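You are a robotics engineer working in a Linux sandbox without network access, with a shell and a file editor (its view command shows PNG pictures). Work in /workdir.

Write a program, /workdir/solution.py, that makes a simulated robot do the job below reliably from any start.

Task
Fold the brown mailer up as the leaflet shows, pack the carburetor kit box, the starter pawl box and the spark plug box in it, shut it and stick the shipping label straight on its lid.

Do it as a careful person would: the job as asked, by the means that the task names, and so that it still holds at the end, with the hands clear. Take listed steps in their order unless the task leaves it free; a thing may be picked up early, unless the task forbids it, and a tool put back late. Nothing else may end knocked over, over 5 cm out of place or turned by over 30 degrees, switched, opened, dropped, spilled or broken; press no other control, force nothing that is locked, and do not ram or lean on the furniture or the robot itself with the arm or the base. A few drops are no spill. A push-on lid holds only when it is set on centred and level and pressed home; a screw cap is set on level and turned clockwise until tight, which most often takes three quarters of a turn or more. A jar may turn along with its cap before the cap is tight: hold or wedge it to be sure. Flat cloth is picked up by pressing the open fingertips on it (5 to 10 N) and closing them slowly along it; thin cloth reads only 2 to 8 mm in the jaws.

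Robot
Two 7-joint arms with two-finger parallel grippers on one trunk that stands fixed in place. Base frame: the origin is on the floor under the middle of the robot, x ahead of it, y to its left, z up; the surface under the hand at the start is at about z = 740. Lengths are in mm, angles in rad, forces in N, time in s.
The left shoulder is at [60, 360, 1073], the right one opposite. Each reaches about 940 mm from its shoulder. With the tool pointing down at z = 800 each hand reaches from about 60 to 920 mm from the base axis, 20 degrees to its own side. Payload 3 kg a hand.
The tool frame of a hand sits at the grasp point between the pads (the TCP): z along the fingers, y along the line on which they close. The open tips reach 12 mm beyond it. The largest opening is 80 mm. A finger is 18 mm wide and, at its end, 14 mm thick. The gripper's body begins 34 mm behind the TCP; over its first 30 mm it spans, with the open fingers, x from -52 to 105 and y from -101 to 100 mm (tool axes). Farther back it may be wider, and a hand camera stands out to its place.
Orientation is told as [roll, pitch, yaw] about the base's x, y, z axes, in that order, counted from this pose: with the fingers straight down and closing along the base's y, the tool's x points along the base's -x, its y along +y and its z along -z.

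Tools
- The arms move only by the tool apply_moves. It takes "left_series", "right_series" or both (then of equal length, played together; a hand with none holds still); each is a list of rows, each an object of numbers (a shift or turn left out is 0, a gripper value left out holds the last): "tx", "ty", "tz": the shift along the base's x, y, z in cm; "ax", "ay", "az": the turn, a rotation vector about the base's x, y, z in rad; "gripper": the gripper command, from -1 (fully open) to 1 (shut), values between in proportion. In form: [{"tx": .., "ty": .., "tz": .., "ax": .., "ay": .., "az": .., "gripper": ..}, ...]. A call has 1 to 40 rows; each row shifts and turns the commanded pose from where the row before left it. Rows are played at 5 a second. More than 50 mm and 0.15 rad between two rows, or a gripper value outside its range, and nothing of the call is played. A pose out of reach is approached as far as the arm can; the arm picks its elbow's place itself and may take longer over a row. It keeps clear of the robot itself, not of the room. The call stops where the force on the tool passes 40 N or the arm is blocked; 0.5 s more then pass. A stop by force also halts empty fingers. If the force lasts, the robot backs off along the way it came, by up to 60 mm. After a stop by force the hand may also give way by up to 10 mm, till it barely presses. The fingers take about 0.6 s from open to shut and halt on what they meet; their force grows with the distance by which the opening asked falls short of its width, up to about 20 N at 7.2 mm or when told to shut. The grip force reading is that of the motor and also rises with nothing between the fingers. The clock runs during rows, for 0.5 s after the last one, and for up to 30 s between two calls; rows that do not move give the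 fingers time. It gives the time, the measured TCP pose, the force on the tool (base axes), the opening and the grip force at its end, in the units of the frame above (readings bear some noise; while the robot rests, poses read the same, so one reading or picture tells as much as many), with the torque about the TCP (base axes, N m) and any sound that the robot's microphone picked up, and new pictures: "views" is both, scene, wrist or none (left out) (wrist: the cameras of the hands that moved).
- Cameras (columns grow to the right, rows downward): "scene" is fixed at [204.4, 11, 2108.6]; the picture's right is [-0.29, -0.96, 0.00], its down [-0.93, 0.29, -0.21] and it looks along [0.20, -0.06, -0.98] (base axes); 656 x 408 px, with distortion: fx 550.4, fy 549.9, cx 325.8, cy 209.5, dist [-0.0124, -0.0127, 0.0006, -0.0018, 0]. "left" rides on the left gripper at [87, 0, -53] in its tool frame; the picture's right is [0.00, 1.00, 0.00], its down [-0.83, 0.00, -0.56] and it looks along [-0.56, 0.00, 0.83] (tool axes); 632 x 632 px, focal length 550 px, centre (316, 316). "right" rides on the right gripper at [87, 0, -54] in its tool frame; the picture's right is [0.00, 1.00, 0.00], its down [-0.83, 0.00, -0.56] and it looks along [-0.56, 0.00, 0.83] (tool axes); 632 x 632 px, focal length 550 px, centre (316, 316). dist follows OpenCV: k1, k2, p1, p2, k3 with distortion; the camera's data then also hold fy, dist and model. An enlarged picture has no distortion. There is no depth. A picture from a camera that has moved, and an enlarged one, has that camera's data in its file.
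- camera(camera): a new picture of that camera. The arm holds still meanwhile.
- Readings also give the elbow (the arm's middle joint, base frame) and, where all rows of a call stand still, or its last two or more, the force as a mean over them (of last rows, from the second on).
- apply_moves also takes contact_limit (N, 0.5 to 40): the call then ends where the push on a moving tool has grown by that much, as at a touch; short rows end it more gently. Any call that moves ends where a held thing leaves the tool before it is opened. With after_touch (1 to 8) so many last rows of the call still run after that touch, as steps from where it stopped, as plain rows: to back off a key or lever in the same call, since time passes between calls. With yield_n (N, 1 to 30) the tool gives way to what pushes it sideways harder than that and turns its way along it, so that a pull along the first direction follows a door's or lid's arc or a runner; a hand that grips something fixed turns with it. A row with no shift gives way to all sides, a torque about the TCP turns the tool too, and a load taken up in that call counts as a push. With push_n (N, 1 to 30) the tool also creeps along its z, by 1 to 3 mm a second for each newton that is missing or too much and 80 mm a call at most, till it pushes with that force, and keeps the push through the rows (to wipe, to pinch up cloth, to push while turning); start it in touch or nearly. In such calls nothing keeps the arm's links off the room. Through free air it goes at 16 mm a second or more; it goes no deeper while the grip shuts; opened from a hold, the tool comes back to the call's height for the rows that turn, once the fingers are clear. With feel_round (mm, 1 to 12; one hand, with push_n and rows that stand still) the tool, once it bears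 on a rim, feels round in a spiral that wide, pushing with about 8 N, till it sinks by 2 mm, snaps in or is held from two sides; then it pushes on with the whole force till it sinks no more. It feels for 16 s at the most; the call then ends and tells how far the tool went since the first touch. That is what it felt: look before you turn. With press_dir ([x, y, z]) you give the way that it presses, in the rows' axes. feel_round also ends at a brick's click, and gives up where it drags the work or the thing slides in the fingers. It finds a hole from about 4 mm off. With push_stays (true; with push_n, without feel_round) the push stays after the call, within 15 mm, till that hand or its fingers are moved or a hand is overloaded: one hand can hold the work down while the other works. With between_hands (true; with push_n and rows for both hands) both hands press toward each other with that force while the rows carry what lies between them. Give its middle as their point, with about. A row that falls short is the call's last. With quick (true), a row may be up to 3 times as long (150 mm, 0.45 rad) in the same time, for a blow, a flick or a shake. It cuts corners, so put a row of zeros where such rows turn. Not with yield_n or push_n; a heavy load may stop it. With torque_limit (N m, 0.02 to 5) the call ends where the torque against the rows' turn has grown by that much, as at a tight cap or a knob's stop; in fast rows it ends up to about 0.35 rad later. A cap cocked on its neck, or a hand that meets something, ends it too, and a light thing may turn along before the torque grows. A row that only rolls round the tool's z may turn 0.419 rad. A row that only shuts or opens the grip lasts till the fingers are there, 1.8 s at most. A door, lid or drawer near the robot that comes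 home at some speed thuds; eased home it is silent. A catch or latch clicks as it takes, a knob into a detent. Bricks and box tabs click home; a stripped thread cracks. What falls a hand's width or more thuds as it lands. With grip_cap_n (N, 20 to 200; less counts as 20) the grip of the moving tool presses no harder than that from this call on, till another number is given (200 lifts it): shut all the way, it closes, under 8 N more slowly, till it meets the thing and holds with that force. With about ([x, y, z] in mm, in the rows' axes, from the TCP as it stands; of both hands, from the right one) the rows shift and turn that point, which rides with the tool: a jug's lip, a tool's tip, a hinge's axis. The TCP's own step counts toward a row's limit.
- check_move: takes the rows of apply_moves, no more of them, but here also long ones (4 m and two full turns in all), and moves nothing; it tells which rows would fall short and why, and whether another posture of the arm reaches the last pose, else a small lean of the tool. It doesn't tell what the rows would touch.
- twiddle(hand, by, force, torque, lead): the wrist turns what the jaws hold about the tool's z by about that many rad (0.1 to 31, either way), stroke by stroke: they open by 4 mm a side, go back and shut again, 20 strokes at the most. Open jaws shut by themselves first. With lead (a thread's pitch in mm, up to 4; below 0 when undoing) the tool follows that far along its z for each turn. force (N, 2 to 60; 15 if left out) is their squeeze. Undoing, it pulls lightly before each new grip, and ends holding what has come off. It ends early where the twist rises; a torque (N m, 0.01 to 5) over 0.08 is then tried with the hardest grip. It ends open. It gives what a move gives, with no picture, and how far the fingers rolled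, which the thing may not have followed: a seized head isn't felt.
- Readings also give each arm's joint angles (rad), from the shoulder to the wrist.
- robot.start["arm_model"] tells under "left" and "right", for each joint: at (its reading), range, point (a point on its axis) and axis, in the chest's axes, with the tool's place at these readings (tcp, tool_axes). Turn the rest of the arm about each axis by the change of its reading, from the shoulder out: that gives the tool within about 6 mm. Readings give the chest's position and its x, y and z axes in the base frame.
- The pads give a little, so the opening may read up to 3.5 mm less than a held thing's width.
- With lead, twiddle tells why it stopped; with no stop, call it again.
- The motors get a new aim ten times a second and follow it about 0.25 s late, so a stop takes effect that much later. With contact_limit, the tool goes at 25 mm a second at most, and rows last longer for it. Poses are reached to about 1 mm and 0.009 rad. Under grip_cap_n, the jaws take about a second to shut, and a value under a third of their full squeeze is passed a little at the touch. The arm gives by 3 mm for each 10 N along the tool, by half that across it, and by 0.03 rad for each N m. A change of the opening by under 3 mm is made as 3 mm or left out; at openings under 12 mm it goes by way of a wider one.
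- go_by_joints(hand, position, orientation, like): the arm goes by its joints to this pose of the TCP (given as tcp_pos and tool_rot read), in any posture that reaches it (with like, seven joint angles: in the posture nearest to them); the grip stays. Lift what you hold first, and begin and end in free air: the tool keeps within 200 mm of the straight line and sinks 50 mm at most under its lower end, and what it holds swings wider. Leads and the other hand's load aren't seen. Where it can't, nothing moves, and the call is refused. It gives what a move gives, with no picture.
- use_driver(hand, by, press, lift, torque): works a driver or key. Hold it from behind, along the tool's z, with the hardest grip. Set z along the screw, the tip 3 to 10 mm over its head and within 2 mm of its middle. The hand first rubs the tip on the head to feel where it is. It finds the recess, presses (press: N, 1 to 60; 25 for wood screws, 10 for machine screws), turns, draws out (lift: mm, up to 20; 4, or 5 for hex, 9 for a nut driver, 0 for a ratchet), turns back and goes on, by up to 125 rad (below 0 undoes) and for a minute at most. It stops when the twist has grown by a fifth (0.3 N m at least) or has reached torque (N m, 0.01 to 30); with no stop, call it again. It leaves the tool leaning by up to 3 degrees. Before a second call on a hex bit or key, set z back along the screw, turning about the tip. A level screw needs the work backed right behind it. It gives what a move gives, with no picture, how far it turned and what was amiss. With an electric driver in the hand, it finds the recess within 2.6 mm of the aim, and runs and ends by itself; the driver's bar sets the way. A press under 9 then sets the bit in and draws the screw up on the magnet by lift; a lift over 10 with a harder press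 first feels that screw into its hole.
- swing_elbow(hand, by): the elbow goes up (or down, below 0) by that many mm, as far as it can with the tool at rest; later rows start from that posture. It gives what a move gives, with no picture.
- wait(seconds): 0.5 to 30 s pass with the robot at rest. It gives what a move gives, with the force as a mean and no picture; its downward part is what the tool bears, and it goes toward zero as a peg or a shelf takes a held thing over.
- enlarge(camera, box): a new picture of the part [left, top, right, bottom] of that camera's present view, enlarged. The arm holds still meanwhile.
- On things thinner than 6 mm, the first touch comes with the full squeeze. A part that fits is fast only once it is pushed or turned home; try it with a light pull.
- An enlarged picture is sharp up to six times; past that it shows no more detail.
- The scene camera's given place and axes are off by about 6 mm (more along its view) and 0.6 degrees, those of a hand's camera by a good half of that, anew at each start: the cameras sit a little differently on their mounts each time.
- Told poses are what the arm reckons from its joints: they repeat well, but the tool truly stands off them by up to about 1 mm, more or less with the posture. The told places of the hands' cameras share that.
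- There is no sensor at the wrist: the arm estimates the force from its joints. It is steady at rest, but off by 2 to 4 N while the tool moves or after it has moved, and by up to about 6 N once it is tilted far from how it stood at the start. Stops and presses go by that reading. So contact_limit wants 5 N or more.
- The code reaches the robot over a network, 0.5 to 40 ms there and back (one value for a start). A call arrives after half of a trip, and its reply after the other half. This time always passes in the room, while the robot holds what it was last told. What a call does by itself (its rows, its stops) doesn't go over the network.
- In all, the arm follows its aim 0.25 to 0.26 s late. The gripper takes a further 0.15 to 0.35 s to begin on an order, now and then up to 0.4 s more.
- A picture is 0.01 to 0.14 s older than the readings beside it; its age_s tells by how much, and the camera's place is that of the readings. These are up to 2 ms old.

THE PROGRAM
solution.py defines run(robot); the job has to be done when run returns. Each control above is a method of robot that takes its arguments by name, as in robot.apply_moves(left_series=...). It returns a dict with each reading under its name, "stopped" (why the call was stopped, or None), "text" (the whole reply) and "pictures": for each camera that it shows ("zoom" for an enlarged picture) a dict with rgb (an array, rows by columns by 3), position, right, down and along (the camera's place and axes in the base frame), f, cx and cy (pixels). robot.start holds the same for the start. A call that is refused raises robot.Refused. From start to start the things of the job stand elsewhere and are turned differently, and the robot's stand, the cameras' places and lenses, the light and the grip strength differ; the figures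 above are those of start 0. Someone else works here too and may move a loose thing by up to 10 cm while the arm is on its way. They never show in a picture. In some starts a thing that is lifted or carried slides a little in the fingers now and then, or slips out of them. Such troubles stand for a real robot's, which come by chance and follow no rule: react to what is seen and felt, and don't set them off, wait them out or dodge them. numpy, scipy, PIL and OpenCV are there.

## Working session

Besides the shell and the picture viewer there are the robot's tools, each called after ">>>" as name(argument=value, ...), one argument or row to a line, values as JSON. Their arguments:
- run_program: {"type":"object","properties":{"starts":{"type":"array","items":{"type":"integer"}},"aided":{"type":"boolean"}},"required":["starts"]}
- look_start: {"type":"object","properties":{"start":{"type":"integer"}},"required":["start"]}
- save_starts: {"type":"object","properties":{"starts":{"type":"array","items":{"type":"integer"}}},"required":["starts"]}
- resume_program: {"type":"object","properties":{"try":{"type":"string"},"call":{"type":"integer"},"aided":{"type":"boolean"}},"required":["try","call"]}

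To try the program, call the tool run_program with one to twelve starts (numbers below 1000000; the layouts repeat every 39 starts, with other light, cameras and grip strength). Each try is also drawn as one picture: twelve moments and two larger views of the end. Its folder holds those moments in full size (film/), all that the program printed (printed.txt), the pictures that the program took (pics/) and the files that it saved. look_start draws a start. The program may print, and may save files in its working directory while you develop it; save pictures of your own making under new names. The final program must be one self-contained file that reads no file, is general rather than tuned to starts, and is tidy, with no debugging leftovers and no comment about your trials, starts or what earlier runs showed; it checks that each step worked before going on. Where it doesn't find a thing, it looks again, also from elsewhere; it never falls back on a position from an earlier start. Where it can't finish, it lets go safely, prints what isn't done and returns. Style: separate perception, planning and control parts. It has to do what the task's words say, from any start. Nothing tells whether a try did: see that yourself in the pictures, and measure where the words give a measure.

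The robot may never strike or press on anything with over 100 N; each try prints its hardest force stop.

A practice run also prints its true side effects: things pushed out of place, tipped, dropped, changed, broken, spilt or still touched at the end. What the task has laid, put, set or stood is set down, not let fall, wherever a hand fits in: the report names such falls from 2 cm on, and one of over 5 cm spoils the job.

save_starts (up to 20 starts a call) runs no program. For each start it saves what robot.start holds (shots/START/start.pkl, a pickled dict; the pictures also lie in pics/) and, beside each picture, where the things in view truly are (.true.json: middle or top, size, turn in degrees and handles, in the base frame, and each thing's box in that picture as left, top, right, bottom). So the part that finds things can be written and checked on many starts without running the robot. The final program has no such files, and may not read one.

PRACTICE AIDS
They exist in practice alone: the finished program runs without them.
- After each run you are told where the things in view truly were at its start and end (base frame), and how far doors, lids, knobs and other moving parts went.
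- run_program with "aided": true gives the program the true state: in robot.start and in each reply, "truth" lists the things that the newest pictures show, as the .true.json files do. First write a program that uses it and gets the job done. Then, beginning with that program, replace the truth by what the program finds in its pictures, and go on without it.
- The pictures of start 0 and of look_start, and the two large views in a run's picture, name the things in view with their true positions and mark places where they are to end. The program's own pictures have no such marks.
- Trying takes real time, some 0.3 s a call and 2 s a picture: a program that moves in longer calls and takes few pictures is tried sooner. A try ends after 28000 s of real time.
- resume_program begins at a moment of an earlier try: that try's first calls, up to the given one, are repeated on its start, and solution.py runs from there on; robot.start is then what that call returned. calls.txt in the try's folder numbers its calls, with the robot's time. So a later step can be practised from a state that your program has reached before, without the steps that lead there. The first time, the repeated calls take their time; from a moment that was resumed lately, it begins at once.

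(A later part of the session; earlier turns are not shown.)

```bash
cd /workdir; cat src/10_geometry.py
```

```text
"""Fold a roll-end mailer, pack three boxes in it, shut it and stick a label on its lid.

The file has five parts: geometry, perception, planning, control and the job itself.
Lengths are in mm, forces in N and angles in degrees (joint angles in rad).
"""
import functools
import itertools
import re
from typing import NamedTuple

import cv2
import numpy as np
from scipy.optimize import least_squares
from scipy.spatial.transform import Rotation


class Failed(Exception):
    """A step did not come out as it should."""


# ======================================================================================
# Geometry
# ======================================================================================

X, Y, Z = np.eye(3)
TABLE = 740.0                            # height of the table top
HANDS = ("left", "right")
SIDE = {"right": 1, "left": -1}
OTHER = {"left": "right", "right": "left"}
TIP = 12.2                               # the fingertips lie this far beyond the TCP
FINGER = 13.3                            # thickness of a fingertip along the closing line
FINGERS_DOWN = np.diag([-1.0, 1.0, -1.0])


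def vec(*values):
    return np.array(values, float)


def sin(angle):
    return np.sin(np.radians(angle))


def cos(angle):
    return np.cos(np.radians(angle))


def bearing(x, y):
    return np.degrees(np.arctan2(y, x))


def wrap(angle, middle=0.0, period=360.0):
    """The equivalent of an angle that lies nearest to `middle`."""
    return (angle - middle + period / 2) % period - period / 2 + middle


def unit(vector):
    return np.asarray(vector, float) / np.linalg.norm(vector)


def rotation(axis, angle):
    x, y, z = unit(axis)
    cross = np.array([[0, -z, y], [z, 0, -x], [-y, x, 0]])
    return np.eye(3) + sin(angle) * cross + (1 - cos(angle)) * cross @ cross


def tilt_matrix(lean):
    """The turn that tips an upright thing by |lean| degrees toward the direction of `lean`."""
    return Rotation.from_rotvec(np.radians(vec(-lean[1], lean[0], 0))).as_matrix()


def rectangle(left, right, near, far):
    return np.array([(left, near), (right, near), (right, far), (left, far)], float)


class Pose(NamedTuple):
    """A hand: its TCP, its turn about the vertical, its lean and its opening."""

    p: np.ndarray
    yaw: float
    lean: np.ndarray
    width: float

    @classmethod
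    def from_axes(cls, hand, p, axes, width):
        up = -axes[:, 2]
        level = np.hypot(*up[:2])
        lean = up[:2] / max(level, 1e-9) * bearing(up[2], level)
        upright = tilt_matrix(lean).T @ axes @ FINGERS_DOWN
        return cls(np.array(p, float), wrap(bearing(*upright[:2, 0]), 90 * SIDE[hand]), lean, width)

    @property
    def axes(self):
        return tilt_matrix(self.lean) @ rotation(Z, self.yaw) @ FINGERS_DOWN

    def __add__(self, shift):
        return self._replace(p=self.p + shift)

    def grip(self, width):
        return self._replace(width=width)

    def drawn_back(self, distance):
        return self + -distance * self.axes[:, 2]

    def toward(self, goal, share):
        return Pose(self.p + (goal.p - self.p) * share, self.yaw + (goal.yaw - self.yaw) * share,
                    self.lean + (goal.lean - self.lean) * share, goal.width)


class Frame:
    """Level axes of a thing: u to its right, v to its back, z up.

    The frame `of` the left hand mirrors u, so that one plan serves both hands.
    """

    def __init__(self, origin, yaw, side=1, height=TABLE):
        self.origin = vec(origin[0], origin[1], height)
        self.yaw, self.side = yaw, side
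        self.axes = rotation(Z, yaw) * vec(side, 1, 1)

    def of(self, hand):
        return Frame(self.origin, self.yaw, SIDE[hand], self.origin[2])

    @property
    def hand(self):
        return "right" if self.side > 0 else "left"

    def moved(self, u, v=0.0):
        return Frame(self.point(u, v), self.yaw, self.side, self.origin[2])

    def point(self, u, v, z=0.0):
        return self.origin + self.way(u, v, z)

    def way(self, u, v, z=0.0):
        return self.axes @ vec(u, v, z)

    def local(self, points):
        return (points - self.origin) @ self.axes

    def outline(self, corners):
        return np.asarray(corners, float) @ self.axes[:2, :2].T + self.origin[:2]

    def pose(self, u, v, z, turn=0, lean=(0, 0), width=0, at=(0, 0, TIP)):
        """The pose that has the tool's point `at` at (u, v, z).

        The camera is before the fingers (-v) at turn 0, outside them at 90 and behind them at 180.
        """
        pose = Pose(self.point(u, v, z), self.yaw + 90 + self.side * turn, self.way(*lean)[:2], width)
        return pose + -pose.axes @ (vec(*at) * vec(1, self.side, 1))

    def aimed(self, place, along, closing, width, at=(0, 0, TIP)):
        """The pose that has `at` at `place`, with given ways of the fingers and the closing line."""
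        z = unit(self.way(*along))
        y = self.way(*closing) * self.side
        y = unit(y - z * (y @ z))
        axes = np.c_[np.cross(y, z), y, z]
        p = self.point(*place) - axes @ (vec(*at) * vec(1, self.side, 1))
        return Pose.from_axes(self.hand, p, axes, width)


class Panel(NamedTuple):
    """A stiff part of the flat blank, hinged to its parent."""

    parent: str
    pivot: tuple
    axis: tuple
    outline: np.ndarray


CARD = 2.8                               # thickness of the board
WALL_CREASE = 61.7                       # the front and back creases, from the middle
SIDE_CREASE = 99.0
EAR_CREASE = 95.3
WING_CREASE = 87.5
WALL = 64.8                              # height of the walls, crease to crease
LID = 119.0
FLAP = 58.5
RIM = 67.0                               # height of the folded box


def blank_panels():
    flap = [(82.3, 245.5), (82.3, 284), (76.4, 298), (62.3, 304)]
    panels = {
        "base": Panel("", (0, 0), (1, 0), rectangle(-99, 99, -61.7, 61.7)),
        "front wall": Panel("base", (0, -61.7), (-1, 0), rectangle(-95.3, 95.3, -126.3, -61.7)),
        "back wall": Panel("base", (0, 61.7), (1, 0), rectangle(-95.3, 95.3, 61.7, 126.5)),
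        "lid": Panel("back wall", (0, 126.5), (1, 0), rectangle(-87.5, 87.5, 126.5, 245.5)),
        "tuck flap": Panel("lid", (0, 245.5), (1, 0), np.r_[flap, np.array(flap[::-1]) * (-1, 1)]),
    }
    ear = np.array([(95.3, 64.5), (152, 64.5), (152, 108), (128, 122), (95.3, 124)])
    wing = [(87.5, 129.5), (101, 133), (115, 142), (127, 155), (142.3, 180), (142.3, 219), (87.5, 239)]
    inner = [(170.5, -58.5), (232.3, -55.7), (235, -44), (235, 44), (232.3, 55.7), (170.5, 58.5)]
    for hand, side in SIDE.items():
        for name, parent, crease, outline in (
                ("front ear", "front wall", 95.3, ear * (1, -1)),
                ("back ear", "back wall", 95.3, ear),
                ("outer wall", "base", 99, rectangle(99, 164, -62.8, 62.8)),
                ("wall top", f"{hand} outer wall", 164, rectangle(164, 170.5, -60, 60)),
                ("inner wall", f"{hand} wall top", 170.5, inner),
                ("lid wing", "lid", 87.5, wing)):
            panels[f"{hand} {name}"] = Panel(parent, (side * crease, 0), (0, -side),
                                             np.array(outline) * (side, 1))
    return panels


PANELS = blank_panels()
CREASES = tuple(PANELS)[1:]


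class Mailer(NamedTuple):
    """Where the mailer is and how far each crease is folded."""

    x: float
    y: float
    yaw: float
    folds: dict

    @classmethod
    def flat(cls, x, y, yaw):
        return cls(x, y, yaw, dict.fromkeys(CREASES, 0.0))

    @property
    def frame(self):
        return Frame((self.x, self.y), self.yaw)

    def folded(self, folds):
        return self._replace(folds={**self.folds, **folds})

    def placements(self):
        """For each panel, the turn and shift that take it from the flat blank to the base frame."""
        placed = {"base": (rotation(Z, self.yaw), vec(self.x, self.y, TABLE + CARD / 2))}
        for name in CREASES:
            panel = PANELS[name]
            turn, shift = placed[panel.parent]
            folded = turn @ rotation((*panel.axis, 0), self.folds[name])
            placed[name] = (folded, shift + (turn - folded)[:, :2] @ panel.pivot)
        return placed

    def polygons(self):
        return {name: PANELS[name].outline @ turn[:, :2].T + shift
                for name, (turn, shift) in self.placements().items()}

    @property
    def corners(self):
        return np.concatenate(list(self.polygons().values()))

    @property
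    def outline(self):
        return cv2.convexHull(self.corners[:, :2].astype(np.float32))[:, 0]


BOX_SIZES = {"carburetor kit box": (75, 50, 17),
             "starter pawl box": (60, 42, 17),
             "spark plug box": (88, 24, 22)}


class Box(NamedTuple):
    """A small box: its middle, the way of its length, its size as it lies, and what it lies on."""

    x: float
    y: float
    yaw: float
    size: tuple
    floor: float = TABLE

    @property
    def outline(self):
        length, width = self.size[0] / 2, self.size[1] / 2
        return Frame((self.x, self.y), self.yaw).outline(rectangle(-length, length, -width, width))

    @property
    def corners(self):
        return np.array([(*corner, self.floor + z) for corner in self.outline for z in (0, self.size[2])])


LABEL = rectangle(-38, 38, -50, 50)      # in the label's own frame
FEEDER = rectangle(-60, 60, -28, 92)
FEEDER_TOP = 815.0


class Kinematics:
    """One arm's joints, from the model that the robot gives."""

    def __init__(self, model, hand, chest):
        self.side = SIDE[hand]
        self.zero = np.array(model["at"])
        self.low, self.high = np.array(model["range"]).T
        self.low[1] = 0                  # the shoulder is kept on one side of its singular posture
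        self.points = np.array(model["point"]) + chest
        self.joint_axes = [unit(axis) for axis in model["axis"]]
        self.tcp = np.array(model["tcp"]) + chest
        self.tool_axes = Rotation.from_matrix(np.array(model["tool_axes"]).T).as_matrix()

    def forward(self, joints):
        """The TCP, the tool's axes, and a point and the axis of each joint."""
        turn, shift, points, axes = np.eye(3), np.zeros(3), [], []
        for point, axis, angle in zip(self.points, self.joint_axes, np.degrees(joints - self.zero)):
            points.append(turn @ point + shift)
            axes.append(turn @ axis)
            turn = turn @ rotation(axis, angle)
            shift = points[-1] - turn @ point
        return turn @ self.tcp + shift, turn @ self.tool_axes, np.array(points), np.array(axes)

    def swivel(self, joints):
        """How far the elbow is swung outward from straight up."""
        points = self.forward(joints)[2]
        line, elbow = unit(points[4] - points[0]), points[3] - points[0]
        up = unit(Z - line * line[2])
        return bearing(elbow @ up, elbow @ np.cross(line, up) * self.side)

    def room(self, joints):
        """The least distance of a joint from its limits, the elbow's bend aside."""
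        return np.delete(np.minimum(joints - self.low, self.high - joints), 3).min()

    def ease(self, joints, pose):
        """The room of these joint angles, less what they miss the pose by."""
        return (min(self.room(joints), 1.5 * (self.high[3] - joints[3]))
                - 20 * np.linalg.norm(self._linearised(joints, pose)[1]))

    def _linearised(self, joints, pose):
        tcp, tool, points, axes = self.forward(joints)
        error = np.r_[(pose.p - tcp) / 300, Rotation.from_matrix(pose.axes @ tool.T).as_rotvec()]
        return np.r_[np.cross(axes, tcp - points).T / 300, axes.T], error

    def reach(self, joints, pose, rounds=4):
        """The joint angles near the given ones that put the tool at the pose."""
        for _ in range(rounds):
            jacobian, error = self._linearised(joints, pose)
            change = jacobian.T @ np.linalg.solve(jacobian @ jacobian.T + 1e-3 * np.eye(6), error)
            joints = joints + change / max(1, abs(change).max() / 0.4)
        return joints

    def posture(self, pose, swivel):
        """Joint angles for a pose, with the elbow as near to `swivel` as the joints' ranges allow."""
        azimuth = np.arctan2(360 + pose.p[1] * self.side, pose.p[0] - 60)
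        guess = vec(azimuth - 1, 0.75, 0.9, 2.4, -1.2, 0.65, azimuth + 0.8 - np.radians(pose.yaw * self.side))
        joints = self.reach(guess, pose, 14)
        for _ in range(40):
            free = np.linalg.svd(self._linearised(joints, pose)[0])[2][-1]
            now = self.swivel(joints)
            step = np.clip((swivel - now) / (self.swivel(joints + free * 0.01) - now) * 0.01, -0.08, 0.08)
            if self.room(joints + step * free) < 0.25:
                if self.room(joints) >= 0.25:
                    break
                step = np.sign(self.room(joints + free * 0.01) - self.room(joints)) * (
                    0.08 if self.room(joints) < 0.15 else 0.03)
            joints = self.reach(joints + step * free, pose, 1)
            if abs(step) < 0.005:
                break
        return self.reach(joints, pose, 2)

    def route(self, start, goal, poses):
        """Few (pose, joint angles) stops between which joint motion stays close to the poses.

        None if the arm would have to flip over on the way.
        """
        if len(poses) == 2:
            return [(poses[1], goal)] if abs(goal - start).max() < 0.85 else None
        postures = np.linspace(start, goal, len(poses))
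        passed = np.array([self.forward(joints)[0] for joints in postures])
        gaps = np.linalg.norm(passed[:, None] - [pose.p for pose in poses], axis=2)
        strays = np.maximum(gaps.min(0), gaps.min(1))[1:-1]
        if strays.max() < 14:
            return [(poses[-1], goal)]
        stop = 1 + np.argmax(strays)
        middle = self.reach(postures[stop], poses[stop], 10)
        first, second = self.route(start, middle, poses[:stop + 1]), self.route(middle, goal, poses[stop:])
        return first and second and first + second


def slack(hand, pose):
    """How much farther the arm could stretch at this pose."""
    along = pose.axes[:, 2]
    flange = pose.p - 207 * along - vec(60, -360 * SIDE[hand], 1073)
    axial = flange @ along
    return 719 - np.hypot(axial, np.linalg.norm(flange - axial * along) - 88)
```

```bash
cd /workdir; cat src/30_planning.py
```

```text
# ======================================================================================
# Planning
# ======================================================================================

TABLE_FRAME = Frame((0, 0), -90)         # the mailer is worked on with its front toward the robot
FREE_DEPTH = 465                         # the blank keeps to this much of the table
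LEAFLET_DEPTH = 522                      # the leaflet stands behind this much of it
MIDDLE = vec(0, 60)                      # the flat blank's centre of weight
FOOTPRINT_CELL = 4.0


def rest_pose(hand):
    return TABLE_FRAME.of(hand).pose(390, 510, 230, 90, width=80)


def viewing_pose(hand, target, turn, height=260):
    """A pose within easy reach from which the hand's camera sees the table round a point."""
    ahead = 0.67 * (height + 66) - 100
    pose = Frame(target, -90).of(hand).pose(20 + ahead * sin(turn), -ahead * cos(turn), height, turn, width=80)
    outward = np.clip(-SIDE[hand] * pose.p[1], -40, 440)
    return pose._replace(p=vec(np.clip(pose.p[0], 420 + max(outward - 200, 0) / 3, 700),
                               -SIDE[hand] * outward, pose.p[2]))


def standby_pose(hand, mailer, width):
    """Beside the mailer and above the feeder, with the camera on the mailer."""
    outward = 250 - SIDE[hand] * mailer.y
    x = max(mailer.x, 60 + np.sqrt(max(430 ** 2 - (340 - outward) ** 2, 0)))
    return TABLE_FRAME.of(hand).pose(outward, x, 175, 90, (6, 0), width)


def leanest(hand, pose_at, lean):
    """The pose for the greatest lean, up to the given one, that the arm can reach."""
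    while lean > 0 and slack(hand, pose_at(lean)) < 14:
        lean = max(0, lean - 1)
    return pose_at(lean)


# ---- sliding the flat blank


def footprint_map():
    """The distance from the flat blank's outline, negative inside, on a grid round its middle."""
    mask = np.zeros((200, 200), np.uint8)
    for panel in PANELS.values():
        cv2.fillConvexPoly(mask, np.round((panel.outline - MIDDLE) / FOOTPRINT_CELL + 100).astype(np.int32), 1)
    outside, inside = (cv2.distanceTransform(image, cv2.DIST_L2, 5) for image in (1 - mask, mask))
    return (outside - inside).T * FOOTPRINT_CELL


FOOTPRINT = footprint_map()
BLANK_HULL = cv2.convexHull(np.concatenate([panel.outline for panel in PANELS.values()])
                            .astype(np.float32))[:, 0] - MIDDLE


def place_of(mailer):
    """A place of the blank is the x and y of its middle, and its yaw."""
    return vec(*mailer.frame.point(*MIDDLE)[:2], mailer.yaw)


def blank_at(place):
    return Mailer.flat(*Frame(place, place[2]).point(*-MIDDLE)[:2], wrap(place[2], -90))


def carried(places, points):
    """Points given from the blank's middle, in the base frame for each place."""
    c, s = cos(places[..., 2:]), sin(places[..., 2:])
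    u, v = points.T
    return places[..., :1] + c * u - s * v, places[..., 1:2] + s * u + c * v


def footprint_distance(u, v):
    return FOOTPRINT[tuple(np.clip(axis / FOOTPRINT_CELL + 100.5, 0, 199).astype(int) for axis in (u, v))]


def clearance(places, outline):
    """The gap between the flat blank at each place and a small outline on the table."""
    points = np.concatenate([np.linspace(start, end, 4, endpoint=False)
                             for start, end in zip(outline, np.roll(outline, -1, 0))])
    c, s = cos(places[..., 2:]), sin(places[..., 2:])
    x, y = points[:, 0] - places[..., :1], points[:, 1] - places[..., 1:2]
    return footprint_distance(c * x + s * y, c * y - s * x).min(-1)


def polygon_distance(x, y, outline):
    """A lower bound of the distance of points from a convex outline; negative inside."""
    gaps = []
    for start, end in zip(outline, np.roll(outline, -1, 0)):
        normal = unit((end - start)[::-1] * (1, -1))
        normal *= np.sign(normal @ (start - outline.mean(0)))
        gaps.append((x - start[0]) * normal[0] + (y - start[1]) * normal[1])
    return np.max(gaps, 0)


def panel_depth(points):
    """How far points, given from the blank's middle, lie within their panels."""
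    return -np.min([polygon_distance(*(points + MIDDLE).T, panel.outline) for panel in PANELS.values()], 0)


def outline_gap(one, other):
    """A lower bound of the gap between two convex outlines; negative where they overlap."""
    def rim(outline):
        return np.linspace(outline, np.roll(outline, -1, 0), 8, endpoint=False).reshape(-1, 2).T

    return min(polygon_distance(*rim(one), other).min(), polygon_distance(*rim(other), one).min())


class WorkPlaces(NamedTuple):
    """The mailer's x and y for the front wall, for the back wall, for the sides, and from the packing on."""

    front: tuple
    back: tuple
    sides: tuple
    packing: tuple

    @property
    def swept(self):
        stops = [place_of(Mailer.flat(*place, -90)) for place in self[:3]]
        return np.r_[np.linspace(*stops[:2], 3), np.linspace(*stops[1:], 6)]

    def gap(self, box):
        """How far a box is from where the mailer will go, and from the room that the left hand needs."""
        room = (Frame(self.back, -90).outline(rectangle(-225, 0, 255, 305)),
                Frame(self.packing, -90).outline(rectangle(-215, 215, -110, 260)))
        return min(clearance(self.swept, box.outline).min(), *(outline_gap(box.outline, area) for area in room))


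def plan_work_places(edge, feeder, present_y):
    """The front wall has to overhang the table, and the right hand needs room beside the feeder."""
    back = np.clip(430, edge + 60, edge + 100)
    least_y = max(np.clip(present_y, -50, 0), np.interp(back, (430, 520), (-50, 60)))
    packing_y = np.interp(edge, (370, 450), (-40, 40))
    options = []
    for y, farther, aside in itertools.product(np.arange(least_y, least_y + 240, 20), range(0, 161, 20), (0, 30, 60)):
        x = back + farther
        cramped = 360 - np.hypot(x - 145, 234 - abs(y + aside))
        places = WorkPlaces((edge + 100, y), (back, y), (x, y + aside),
                            (min(x, max(edge + 70, 440)), np.clip(packing_y, y + aside - 110, y + aside)))
        options.append((y + aside + farther / 3 + 10 * max(cramped, 0) + 10 * max(x - 520, 0), places))
    for _, places in sorted(options):
        room = [Frame(places.sides, -90).outline(area)
                for area in (rectangle(0, 326, -110, 150), rectangle(0, 405, -22, 22))]
        if min(clearance(places.swept, feeder).min(), *(outline_gap(area, feeder) for area in room)) > 14:
            return places
    raise Failed("there is no room to work beside the label feeder")


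def boxes_in_the_way(paths, work, boxes):
    """For each box and each path, whether it would be run into, there or later on."""
    return np.array([(clearance(paths, box.outline).min(-1) < 14) | (work.gap(box) < 22) for box in boxes])


def plan_slide(start, work, edge, feeder, boxes):
    """Places that take the blank to the table's edge, round the feeder and round most boxes."""
    goal = place_of(Mailer.flat(*work.front, -90))
    shortest = wrap(goal[2] - start[2])
    turns = [shortest] + [shortest - 360 * np.sign(shortest)] * int(abs(shortest) > 110)
    shares = [(0, 1), (0, 0), (1, 1), (0, 0.5), (0.5, 1), (0.5, 0.5)]
    stations = [(start[:2] + goal[:2]) / 2, start[:2],
                *itertools.product(np.arange(edge + 60, edge + 320, 25), np.arange(-240, 280, 25))]
    corners = np.array([[start, (*station, start[2] + turn * early), (*station, start[2] + turn * late),
                         (*goal[:2], start[2] + turn)]
                        for turn in turns for early, late in shares for station in stations])

    def sampled(corners, counts):
        return np.concatenate([np.linspace(corners[..., leg, :], corners[..., leg + 1, :], count + 1, axis=-2)[..., 1:, :]
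                               for leg, count in enumerate(counts)], -2)

    paths = sampled(corners, (8, 4 + int(max(map(abs, turns)) / 14), 8))
    reach, present = carried(paths, BLANK_HULL)[0], carried(start, BLANK_HULL)[0]
    trespass = np.max([min(16, clearance(start, feeder) - 2) - clearance(paths, feeder),
                       reach.max(-1) - max(edge + FREE_DEPTH, present.max() + 3),
                       min(180, present.min() - 3) - reach.min(-1),
                       min(edge + 50, start[0] - 3) - paths[..., 0]], 0).max(-1)
    legs = np.linalg.norm(np.diff(corners, axis=1) * (1, 1, 2.5), axis=2)
    best = np.argmin(legs.sum(1) + 100 * np.maximum(trespass, 0) + 300 * boxes_in_the_way(paths, work, boxes).sum(0))
    return np.r_[[start], sampled(corners[best], np.ceil(legs[best] / 12).astype(int))]


@functools.cache
def stroke_grasps():
    """Pairs of points well within panels of the blank, each with the way from its first to its second."""
    grasps = [(vec(u, v) + np.outer((-half, half), (cos(angle), sin(angle))), angle)
              for u, v, half, angle in itertools.product(range(-60, 61, 15), range(-60, 61, 15), (115, 130),
                                                         range(0, 360, 15))]
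    depths = panel_depth(np.concatenate([points for points, _ in grasps])).reshape(-1, 2).min(1)
    return list(itertools.compress(grasps, depths > 19))


def plan_stroke(path, edge, feeder):
    """Two points of the blank to press on, and for how many places of the path they serve."""
    best = (-1, -np.inf, None)
    for points, angle in stroke_grasps():
        skew = wrap(path[:, 2] + angle + 90)
        x, y = carried(path, points)
        hand = np.array([(0, -100), (0, -50), (0, 0), (0, 50), (0, 100), (55, 0), (105, 0)])
        right = carried(np.c_[x[:, 1], y[:, 1], skew - 90], hand)
        fits = ((abs(skew) < 46) & (x.min(1) > max(edge + 18, 300)) & (x.max(1) < min(edge + 400, 790))
                & (y[:, 0] > -130) & (y[:, 1] < 130) & (polygon_distance(*right, feeder).min(1) > 34))
        count = int(np.argmin(np.r_[fits, False]))
        merit = -np.linalg.norm(points.mean(0)) - abs(skew[:max(count, 1)]).max()
        if (count, merit) > best[:2]:
            best = (count, merit, (points, angle))
    return best[0], best[2]


def pressing_poses(place, grasp, height):
    """Both hands on their points of the blank."""
    points, angle = grasp
    yaw = wrap(place[2] + angle, -90)
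    return {hand: Frame((x, y), yaw).of(hand).pose(0, 0, height, 90)
            for hand, x, y in zip(HANDS, *carried(place, points))}


# ---- the small boxes


def plan_parking(box, others, path, work, edge):
    """The nearest free spot for a box, out of the way; None if there is none."""
    spots = [box._replace(x=x, y=y) for x in np.arange(edge + 70, min(edge + 390, 790), 20)
             for y in np.arange(160, 561, 20) if np.hypot(x - 60, y - 360) > 380]
    for spot in sorted(spots, key=lambda spot: np.hypot(spot.x - box.x, spot.y - box.y)):
        if (all(outline_gap(spot.outline, other.outline) > 40 for other in others)
                and min(clearance(path, spot.outline).min(), work.gap(spot)) > 38):
            return spot
    return None


def box_grasp(hand, box, above, opening, lean=None):
    """The fingers round the top of a box, `above` higher and `opening` wider than it.

    Unless `lean` is given, the hand leans toward its shoulder no more than the arm's reach asks for.
    """
    if lean is None:
        return leanest(hand, lambda upright: box_grasp(hand, box, above, opening, 20 - upright), 20)
    shoulder = vec(60, -360 * SIDE[hand], box.floor)
    facing = bearing(box.x - shoulder[0], box.y - shoulder[1]) + 15 * SIDE[hand]
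    frame = Frame((box.x, box.y), wrap(box.yaw, facing, 180) - 90, height=box.floor)
    inward = unit(frame.local(shoulder)[:2])
    return frame.pose(0, 0, box.size[2] - 10 + above, 0, inward * lean, box.size[1] + opening)


def overreach(hand, box, edge):
    """How much nearer a box must be for the upright hand to get round it, clear of the leaflet."""
    return max(box.x + 102 * abs(sin(box.yaw)) + 20 * abs(cos(box.yaw)) - edge - LEAFLET_DEPTH,
               4 - slack(hand, box_grasp(hand, box, 0, 0, lean=0)))


def plan_drawing(hand, box, outlines, edge):
    """Where to draw a box so that the hand gets round it."""
    nearer = overreach(hand, box, edge) + 20
    spots = [box._replace(x=box.x - nearer, y=box.y + nearer * aside) for aside in (0, 0.6, -0.6, 1.3, -1.3)]
    return max(spots, key=lambda spot: min(30, *(outline_gap(spot.outline, outline) for outline in outlines))
               - 10 * max(overreach(hand, spot, edge), 0))


def box_lookout(hand, box, edge):
    return box_grasp(hand, box._replace(yaw=0) if overreach(hand, box, edge) > 0 else box, 125, 16)


def round_the_lid(hand, mailer, start, end):
    """The way from one pose to another that keeps to the side of the open mailer."""
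    beside = -SIDE[hand] * max(265 - SIDE[hand] * mailer.y, *(-SIDE[hand] * pose.p[1] for pose in (start, end)))
    if max(start.p[0], end.p[0]) < mailer.x + 30:
        return [end]
    return [pose._replace(p=vec(max(pose.p[0], 440), beside, pose.p[2])) for pose in (start, end)] + [end]


# where the boxes go: across the mailer, lean of the hand, height of the fingertips
PACKING = {"carburetor kit box": (-40, 12, 16.5),
           "starter pawl box": (44, -12, 15.5),
           "spark plug box": (4, 0, 25.5)}


def packing_pose(frame, name, above, width):
    u, lean, height = PACKING[name]
    return frame.pose(u, 4, height + above, 0, (lean, 0), width)


# ---- the front and back walls; `end` is -1 for the front one and 1 for the back one


def behind(frame, end, distance, height, lean, up=0, width=14):
    """Fingers side by side outside a wall, their leading edge (`up` from the tips) at a place."""
    return frame.pose(0, end * distance, height, 180, (0, end * lean), width, (-9 * end, 0, TIP - up))


def under_front_wall(frame, angle):
    """The free edge of the front wall rides on the sides of the fingers."""
    return behind(frame, -1, WALL_CREASE + 64.1 * cos(angle), 64.1 * sin(angle), np.interp(angle, (0, 18), (28, 33)),
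                  np.interp(angle, (0, 52), (13, 9)))


def on_wall(frame, end, angle):
    """The fingertips push on the outside of a wall."""
    lean = np.interp(angle, (55, 120), (35, 44)) if end < 0 else np.interp(angle, (125, 145), (40, 38))
    off = CARD / 2 + max(0, 18 * sin(lean + angle - 180))
    return behind(frame, end, WALL_CREASE + 56 * cos(angle) + off * sin(angle),
                  CARD / 2 + 56 * sin(angle) - off * cos(angle), lean)


FAR_PINCH = 126                          # so far across, a hand takes the other half of the front wall


def wall_pinch(frame, width, roll=0, height=36):
    """The fingers round the front wall; `roll` tips the mailer about its side crease under this hand."""
    return frame.pose(SIDE_CREASE - 33 * cos(roll) + height * sin(roll), -WALL_CREASE - height * sin(5),
                      33 * sin(roll) + height * cos(roll), 90, (17 + roll, -5), width)


def tipping_blank(frame, pinch, angle):
    """The right hand's pinch with the blank tipped onto its far right corner."""
    pivot, turn = frame.point(142, 219), rotation(frame.way(-0.55, 0.83), angle)
    return Pose.from_axes("right", pivot + turn @ (pinch.p - pivot), turn @ pinch.axes, pinch.width)


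def scoop(frame, u, height):
    """The outer pad of the open left hand, slanted like a shovel, beside the tuck flap."""
    return frame.pose(u, 277, height, 180, (38, 0), 80, (0, 40, TIP))


def scoop_swing(frame, angle):
    """The pad carries the tuck flap round the back crease, and gets behind it on the way."""
    radius = np.interp(angle, (10, 55, 75, 105), (211, 213, 204, 199))
    u = np.interp(angle, (55, 80), (82, 62))
    sideways = np.interp(angle, (11, 25, 60, 90), (38, 48, 48, 25))
    return leanest("left", lambda away: frame.pose(
        u, WALL_CREASE + radius * cos(angle), CARD / 2 + radius * sin(angle), 180, (sideways, away), 80,
        (-9, 40, TIP - np.interp(angle, (11, 25, 60, 90), (28, 25, 25, 12)))), np.interp(angle, (25, 60), (0, 32)))


def behind_flap(frame, angle):
    return leanest("left", lambda lean: behind(frame, 1, WALL_CREASE + 212 * cos(angle), 212 * sin(angle), lean), 35)


def way_behind_lid(frame, wall):
    """Down beside the tuck flap of the half-raised lid, and under it toward the back wall."""
    edge = WALL_CREASE + (WALL + LID + FLAP) * cos(wall)
    stops = ((10, 12, 128, 22), (84, 12, 115, 22), (84, 12, 32, 22), (20, 8, 30, 22), (0, -32, 30, 35))
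    return [leanest("left", functools.partial(behind, frame.moved(aside), 1, edge + beyond, height), lean)
            for aside, beyond, height, lean in stops]


# ---- the ears


def on_ear(frame, end, wall, angle, gap=0):
    """A finger on the outside of an ear, for the angles of its wall and of the ear itself."""
    up, inward = vec(0, end * cos(wall), sin(wall)), vec(0, -end * sin(wall), cos(wall))
    along, outside = cos(angle) * X + sin(angle) * inward, sin(angle) * X - cos(angle) * inward
    touch = (vec(EAR_CREASE, end * WALL_CREASE, CARD / 2) + (34 - 38 * cos(wall) * sin(angle)) * up
             + np.interp(angle, (90, 130), (41, 47)) * along + (CARD / 2 + gap) * outside)
    if end < 0:
        turn = np.interp(angle, (60, 150), (0, -18))
        half = FINGER * abs(sin(angle - turn)) + 9 * abs(cos(angle - turn))
        return frame.pose(*(touch + half * outside)[:2], 35, turn)
    lean, swing = np.interp(angle, (0, 30, 60, 100, 150), (30, 19, 11, 9, 14)), np.clip(angle, 0, 90)
    return frame.pose(*(touch - (touch[2] - 35) * np.radians(lean) * along)[:2], 35, 90 - swing,
                      lean * vec(cos(swing), -sin(swing)), 80, (np.interp(angle, (85, 100), (0, -9)), -40, TIP))


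def strip_holder(frame, height):
    return frame.pose(185, 0, height, 90, (18, 0), 80)


def on_ear_top(frame, wall, above=0):
    """A fingertip on the top edge of a folded back ear, for the angle of the back wall."""
    return frame.pose(96.5, WALL_CREASE + 60.3 * cos(wall) - 33 * sin(wall) - 2,
                      CARD / 2 + 60.3 * sin(wall) + 33 * cos(wall) + above, 0, (0, -8), 80, (0, 46.6, TIP))


# ---- the side walls


def under_strip(frame, u, height):
    return frame.pose(u, 0, height, 0, (20, 0), 36, (0, 18 + FINGER, TIP - 16))


def on_side(frame, outer, top, inner, radius, lean, width=None, sink=0):
    """The inner finger on the inner wall, `radius` from its crease, for the strip's three angles.

    Without a width, the other finger backs the outer wall.
    """
    def way(angle):
        return vec(cos(angle), sin(angle))

    slope = outer + top + inner
    crease = vec(SIDE_CREASE, CARD / 2) + 65 * way(outer) + 6.5 * way(outer + top)
    if slope < 90 - lean:
        touch, face, up = crease + 61.8 * way(slope), FINGER, 61.8 - radius
    else:
        touch, face, up = crease + radius * way(slope) + CARD / 2 * way(slope - 90), FINGER * (slope < 180 - lean), 0
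    if width is None:
        width = (101.9 + touch[1] * cos(outer) - touch[0]) / cos(lean)
    return frame.pose(touch[0], 0, touch[1] - sink, 0, (lean, 0), width, (0, width / 2 + face, TIP - up))


# arguments of on_side
SIDE_RAISING = ((35, 8, 7, 46, 20, 36), (45, 13, 12, 46, 20, 36))
SIDE_CREASING = ((60, 15, 15, 44, 18, 36), (80, 20, 15, 42, 12, 36), (60, 13, 12, 44, 18, 36),
                 (40, 9, 9, 46, 20, 36), (32, 6, 6, 46, 20, 36))
SIDE_OVER_EARS = ((60, 20, 15, 44, 20, 42), (75, 30, 15, 42, 22, 49), (85, 44, 14, 40, 24, 49),
                  (88, 57, 15, 40, 24, 49), (89.5, 64, 16, 40, 24))
SIDE_DOWN = ((89.5, 80, 16, 40, 24), (89.5, 90, 26, 40, 19), (89.5, 94, 38, 40, 13), (89.5, 95, 52, 40, 6),
             (89.5, 94, 65, 41, 0))


def squeezing(frame, height, width):
    """The hand leans inward, so that the closing finger lifts the inner wall's tabs over the base."""
    return frame.pose(107, 0, height, 0, (-14, 0), width, (0, -width / 2, TIP))


def round_side(frame, height, width):
    """The fingers round a doubled side wall."""
    return frame.pose(100.9 - max(width, 9.3) / 2, 0, height, width=width)


# ---- the lid


def lid_hands(mailer):
    """The hand that works the lid, which must not be cramped, and the one that holds the rim."""
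    return HANDS if np.hypot(mailer.x - 60, mailer.y - 360) > 490 else HANDS[::-1]


class Lid:
    """The lid's hinge, its way up from there, its inward normal and its flap's crease."""

    def __init__(self, wall, slope):
        self.wall, self.slope = wall, slope
        self.hinge = vec(0, WALL_CREASE + WALL * cos(wall), CARD / 2 + WALL * sin(wall))
        self.up, self.inward = vec(0, cos(slope), sin(slope)), vec(0, -sin(slope), cos(slope))
        self.crease = self.hinge + LID * self.up

    @classmethod
    def of(cls, mailer):
        return cls(mailer.folds["back wall"], mailer.folds["back wall"] + mailer.folds["lid"])

    def at(self, slope):
        return Lid(self.wall, slope)


def flap_pinch(frame, outward, lid, flap, radius, width):
    """The fingers round the tuck flap, `radius` from its crease, with the hand slanted `outward`."""
    way = vec(0, cos(lid.slope + flap), sin(lid.slope + flap))
    return frame.aimed(lid.crease + radius * way + 45 * X, -way * cos(outward) - X * sin(outward),
                       (0, -way[2], way[1]), width)


def on_wing(frame, lid, angle, back=0):
    """A finger on the outside of a lid wing."""
    def ways(angle):
        return cos(angle) * X + sin(angle) * lid.inward, sin(angle) * X - cos(angle) * lid.inward

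    (along, outside), (hand_along, hand_outside) = ways(angle), ways(np.clip(angle, 0, 90))
    lean = np.interp(angle, (0, 90, 150), (18, 28, 52))
    fingers = -cos(lean) * lid.up - sin(lean) * hand_along
    touch = (lid.hinge + WING_CREASE * X + 72 * lid.up + np.interp(angle, (90, 130), (41, 46)) * along
             + CARD / 2 * outside)
    return frame.aimed(touch - back * fingers, fingers, -hand_outside, 30,
                       (np.interp(angle, (85, 100), (0, -9)), -15, TIP))


def rim_holder(frame, height):
    return frame.pose(96, -25, height, 90, (38, 0), 40, (-9, 0, TIP))


def peg(frame, lid, flap, loose=0, back=0):
    """One fingertip on the tuck flap and one on the lid, which keeps the flap folded."""
    def pose(rake):
        spread = 180 - flap - rake
        way = vec(0, cos(lid.slope + flap), sin(lid.slope + flap))
        fingers = vec(0, cos(lid.slope + 180 - rake), sin(lid.slope + 180 - rake))
        width = 34 * sin(spread) + max(0, 34 * cos(spread)) * np.tan(np.radians(rake)) + 3.4 + loose
        touch = lid.crease + 34 * way + CARD / 2 * vec(0, way[2], -way[1]) + 15 * X
        touch -= (back + max(0, -FINGER * np.tan(np.radians(90 - spread)))) * fingers
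        return frame.aimed(touch, fingers, (0, fingers[2], -fingers[1]), width, (0, width / 2, TIP))

    best = np.interp(lid.slope, (55, 90, 120, 160), (0, 18, 33, 38))
    return leanest(frame.hand, lambda spare: pose(best - 15 + spare), 15)


def on_lid(frame, v, height, lean=0):
    """The back fingertip on the lid."""
    return frame.pose(15, v, height, 90, (0, -lean), 56, (0, -28, TIP))


# ---- the label


class Nip(NamedTuple):
    """How the right hand holds the label: its lean toward the free end, and its skew in the pads' plane."""

    lean: float
    skew: float

    def pose(self, frame, v, height, width=0):
        """The pose with the tip of the lower pad at a place in the label's frame."""
        up = vec(0, -sin(self.lean), cos(self.lean))
        return frame.aimed((0, v, height), -cos(self.skew) * up - sin(self.skew) * X, (0, -up[2], up[1]),
                           width, (0, width / 2, TIP))


def plan_nip(arm, label):
    """The way of holding the label that keeps the arm's joints well within their ranges."""
    def merit(nip):
        joints = arm.posture(nip.pose(label, -40, -13), 45)
        raised = nip.pose(label, -20, 120)
        return (min(arm.ease(joints, nip.pose(label, -40, -13)), arm.ease(arm.reach(joints, raised), raised), 0.22)
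                - abs(nip.lean - 45) / 200 - abs(nip.skew) / 250)

    return max((Nip(lean, skew) for lean in (45, 38) for skew in (0, -20, 20)), key=merit)


def label_lookout(frame):
    """The left camera beyond the hanging label, facing its printed side."""
    return frame.of("left").pose(110, 110, 150, 135, width=80)
```

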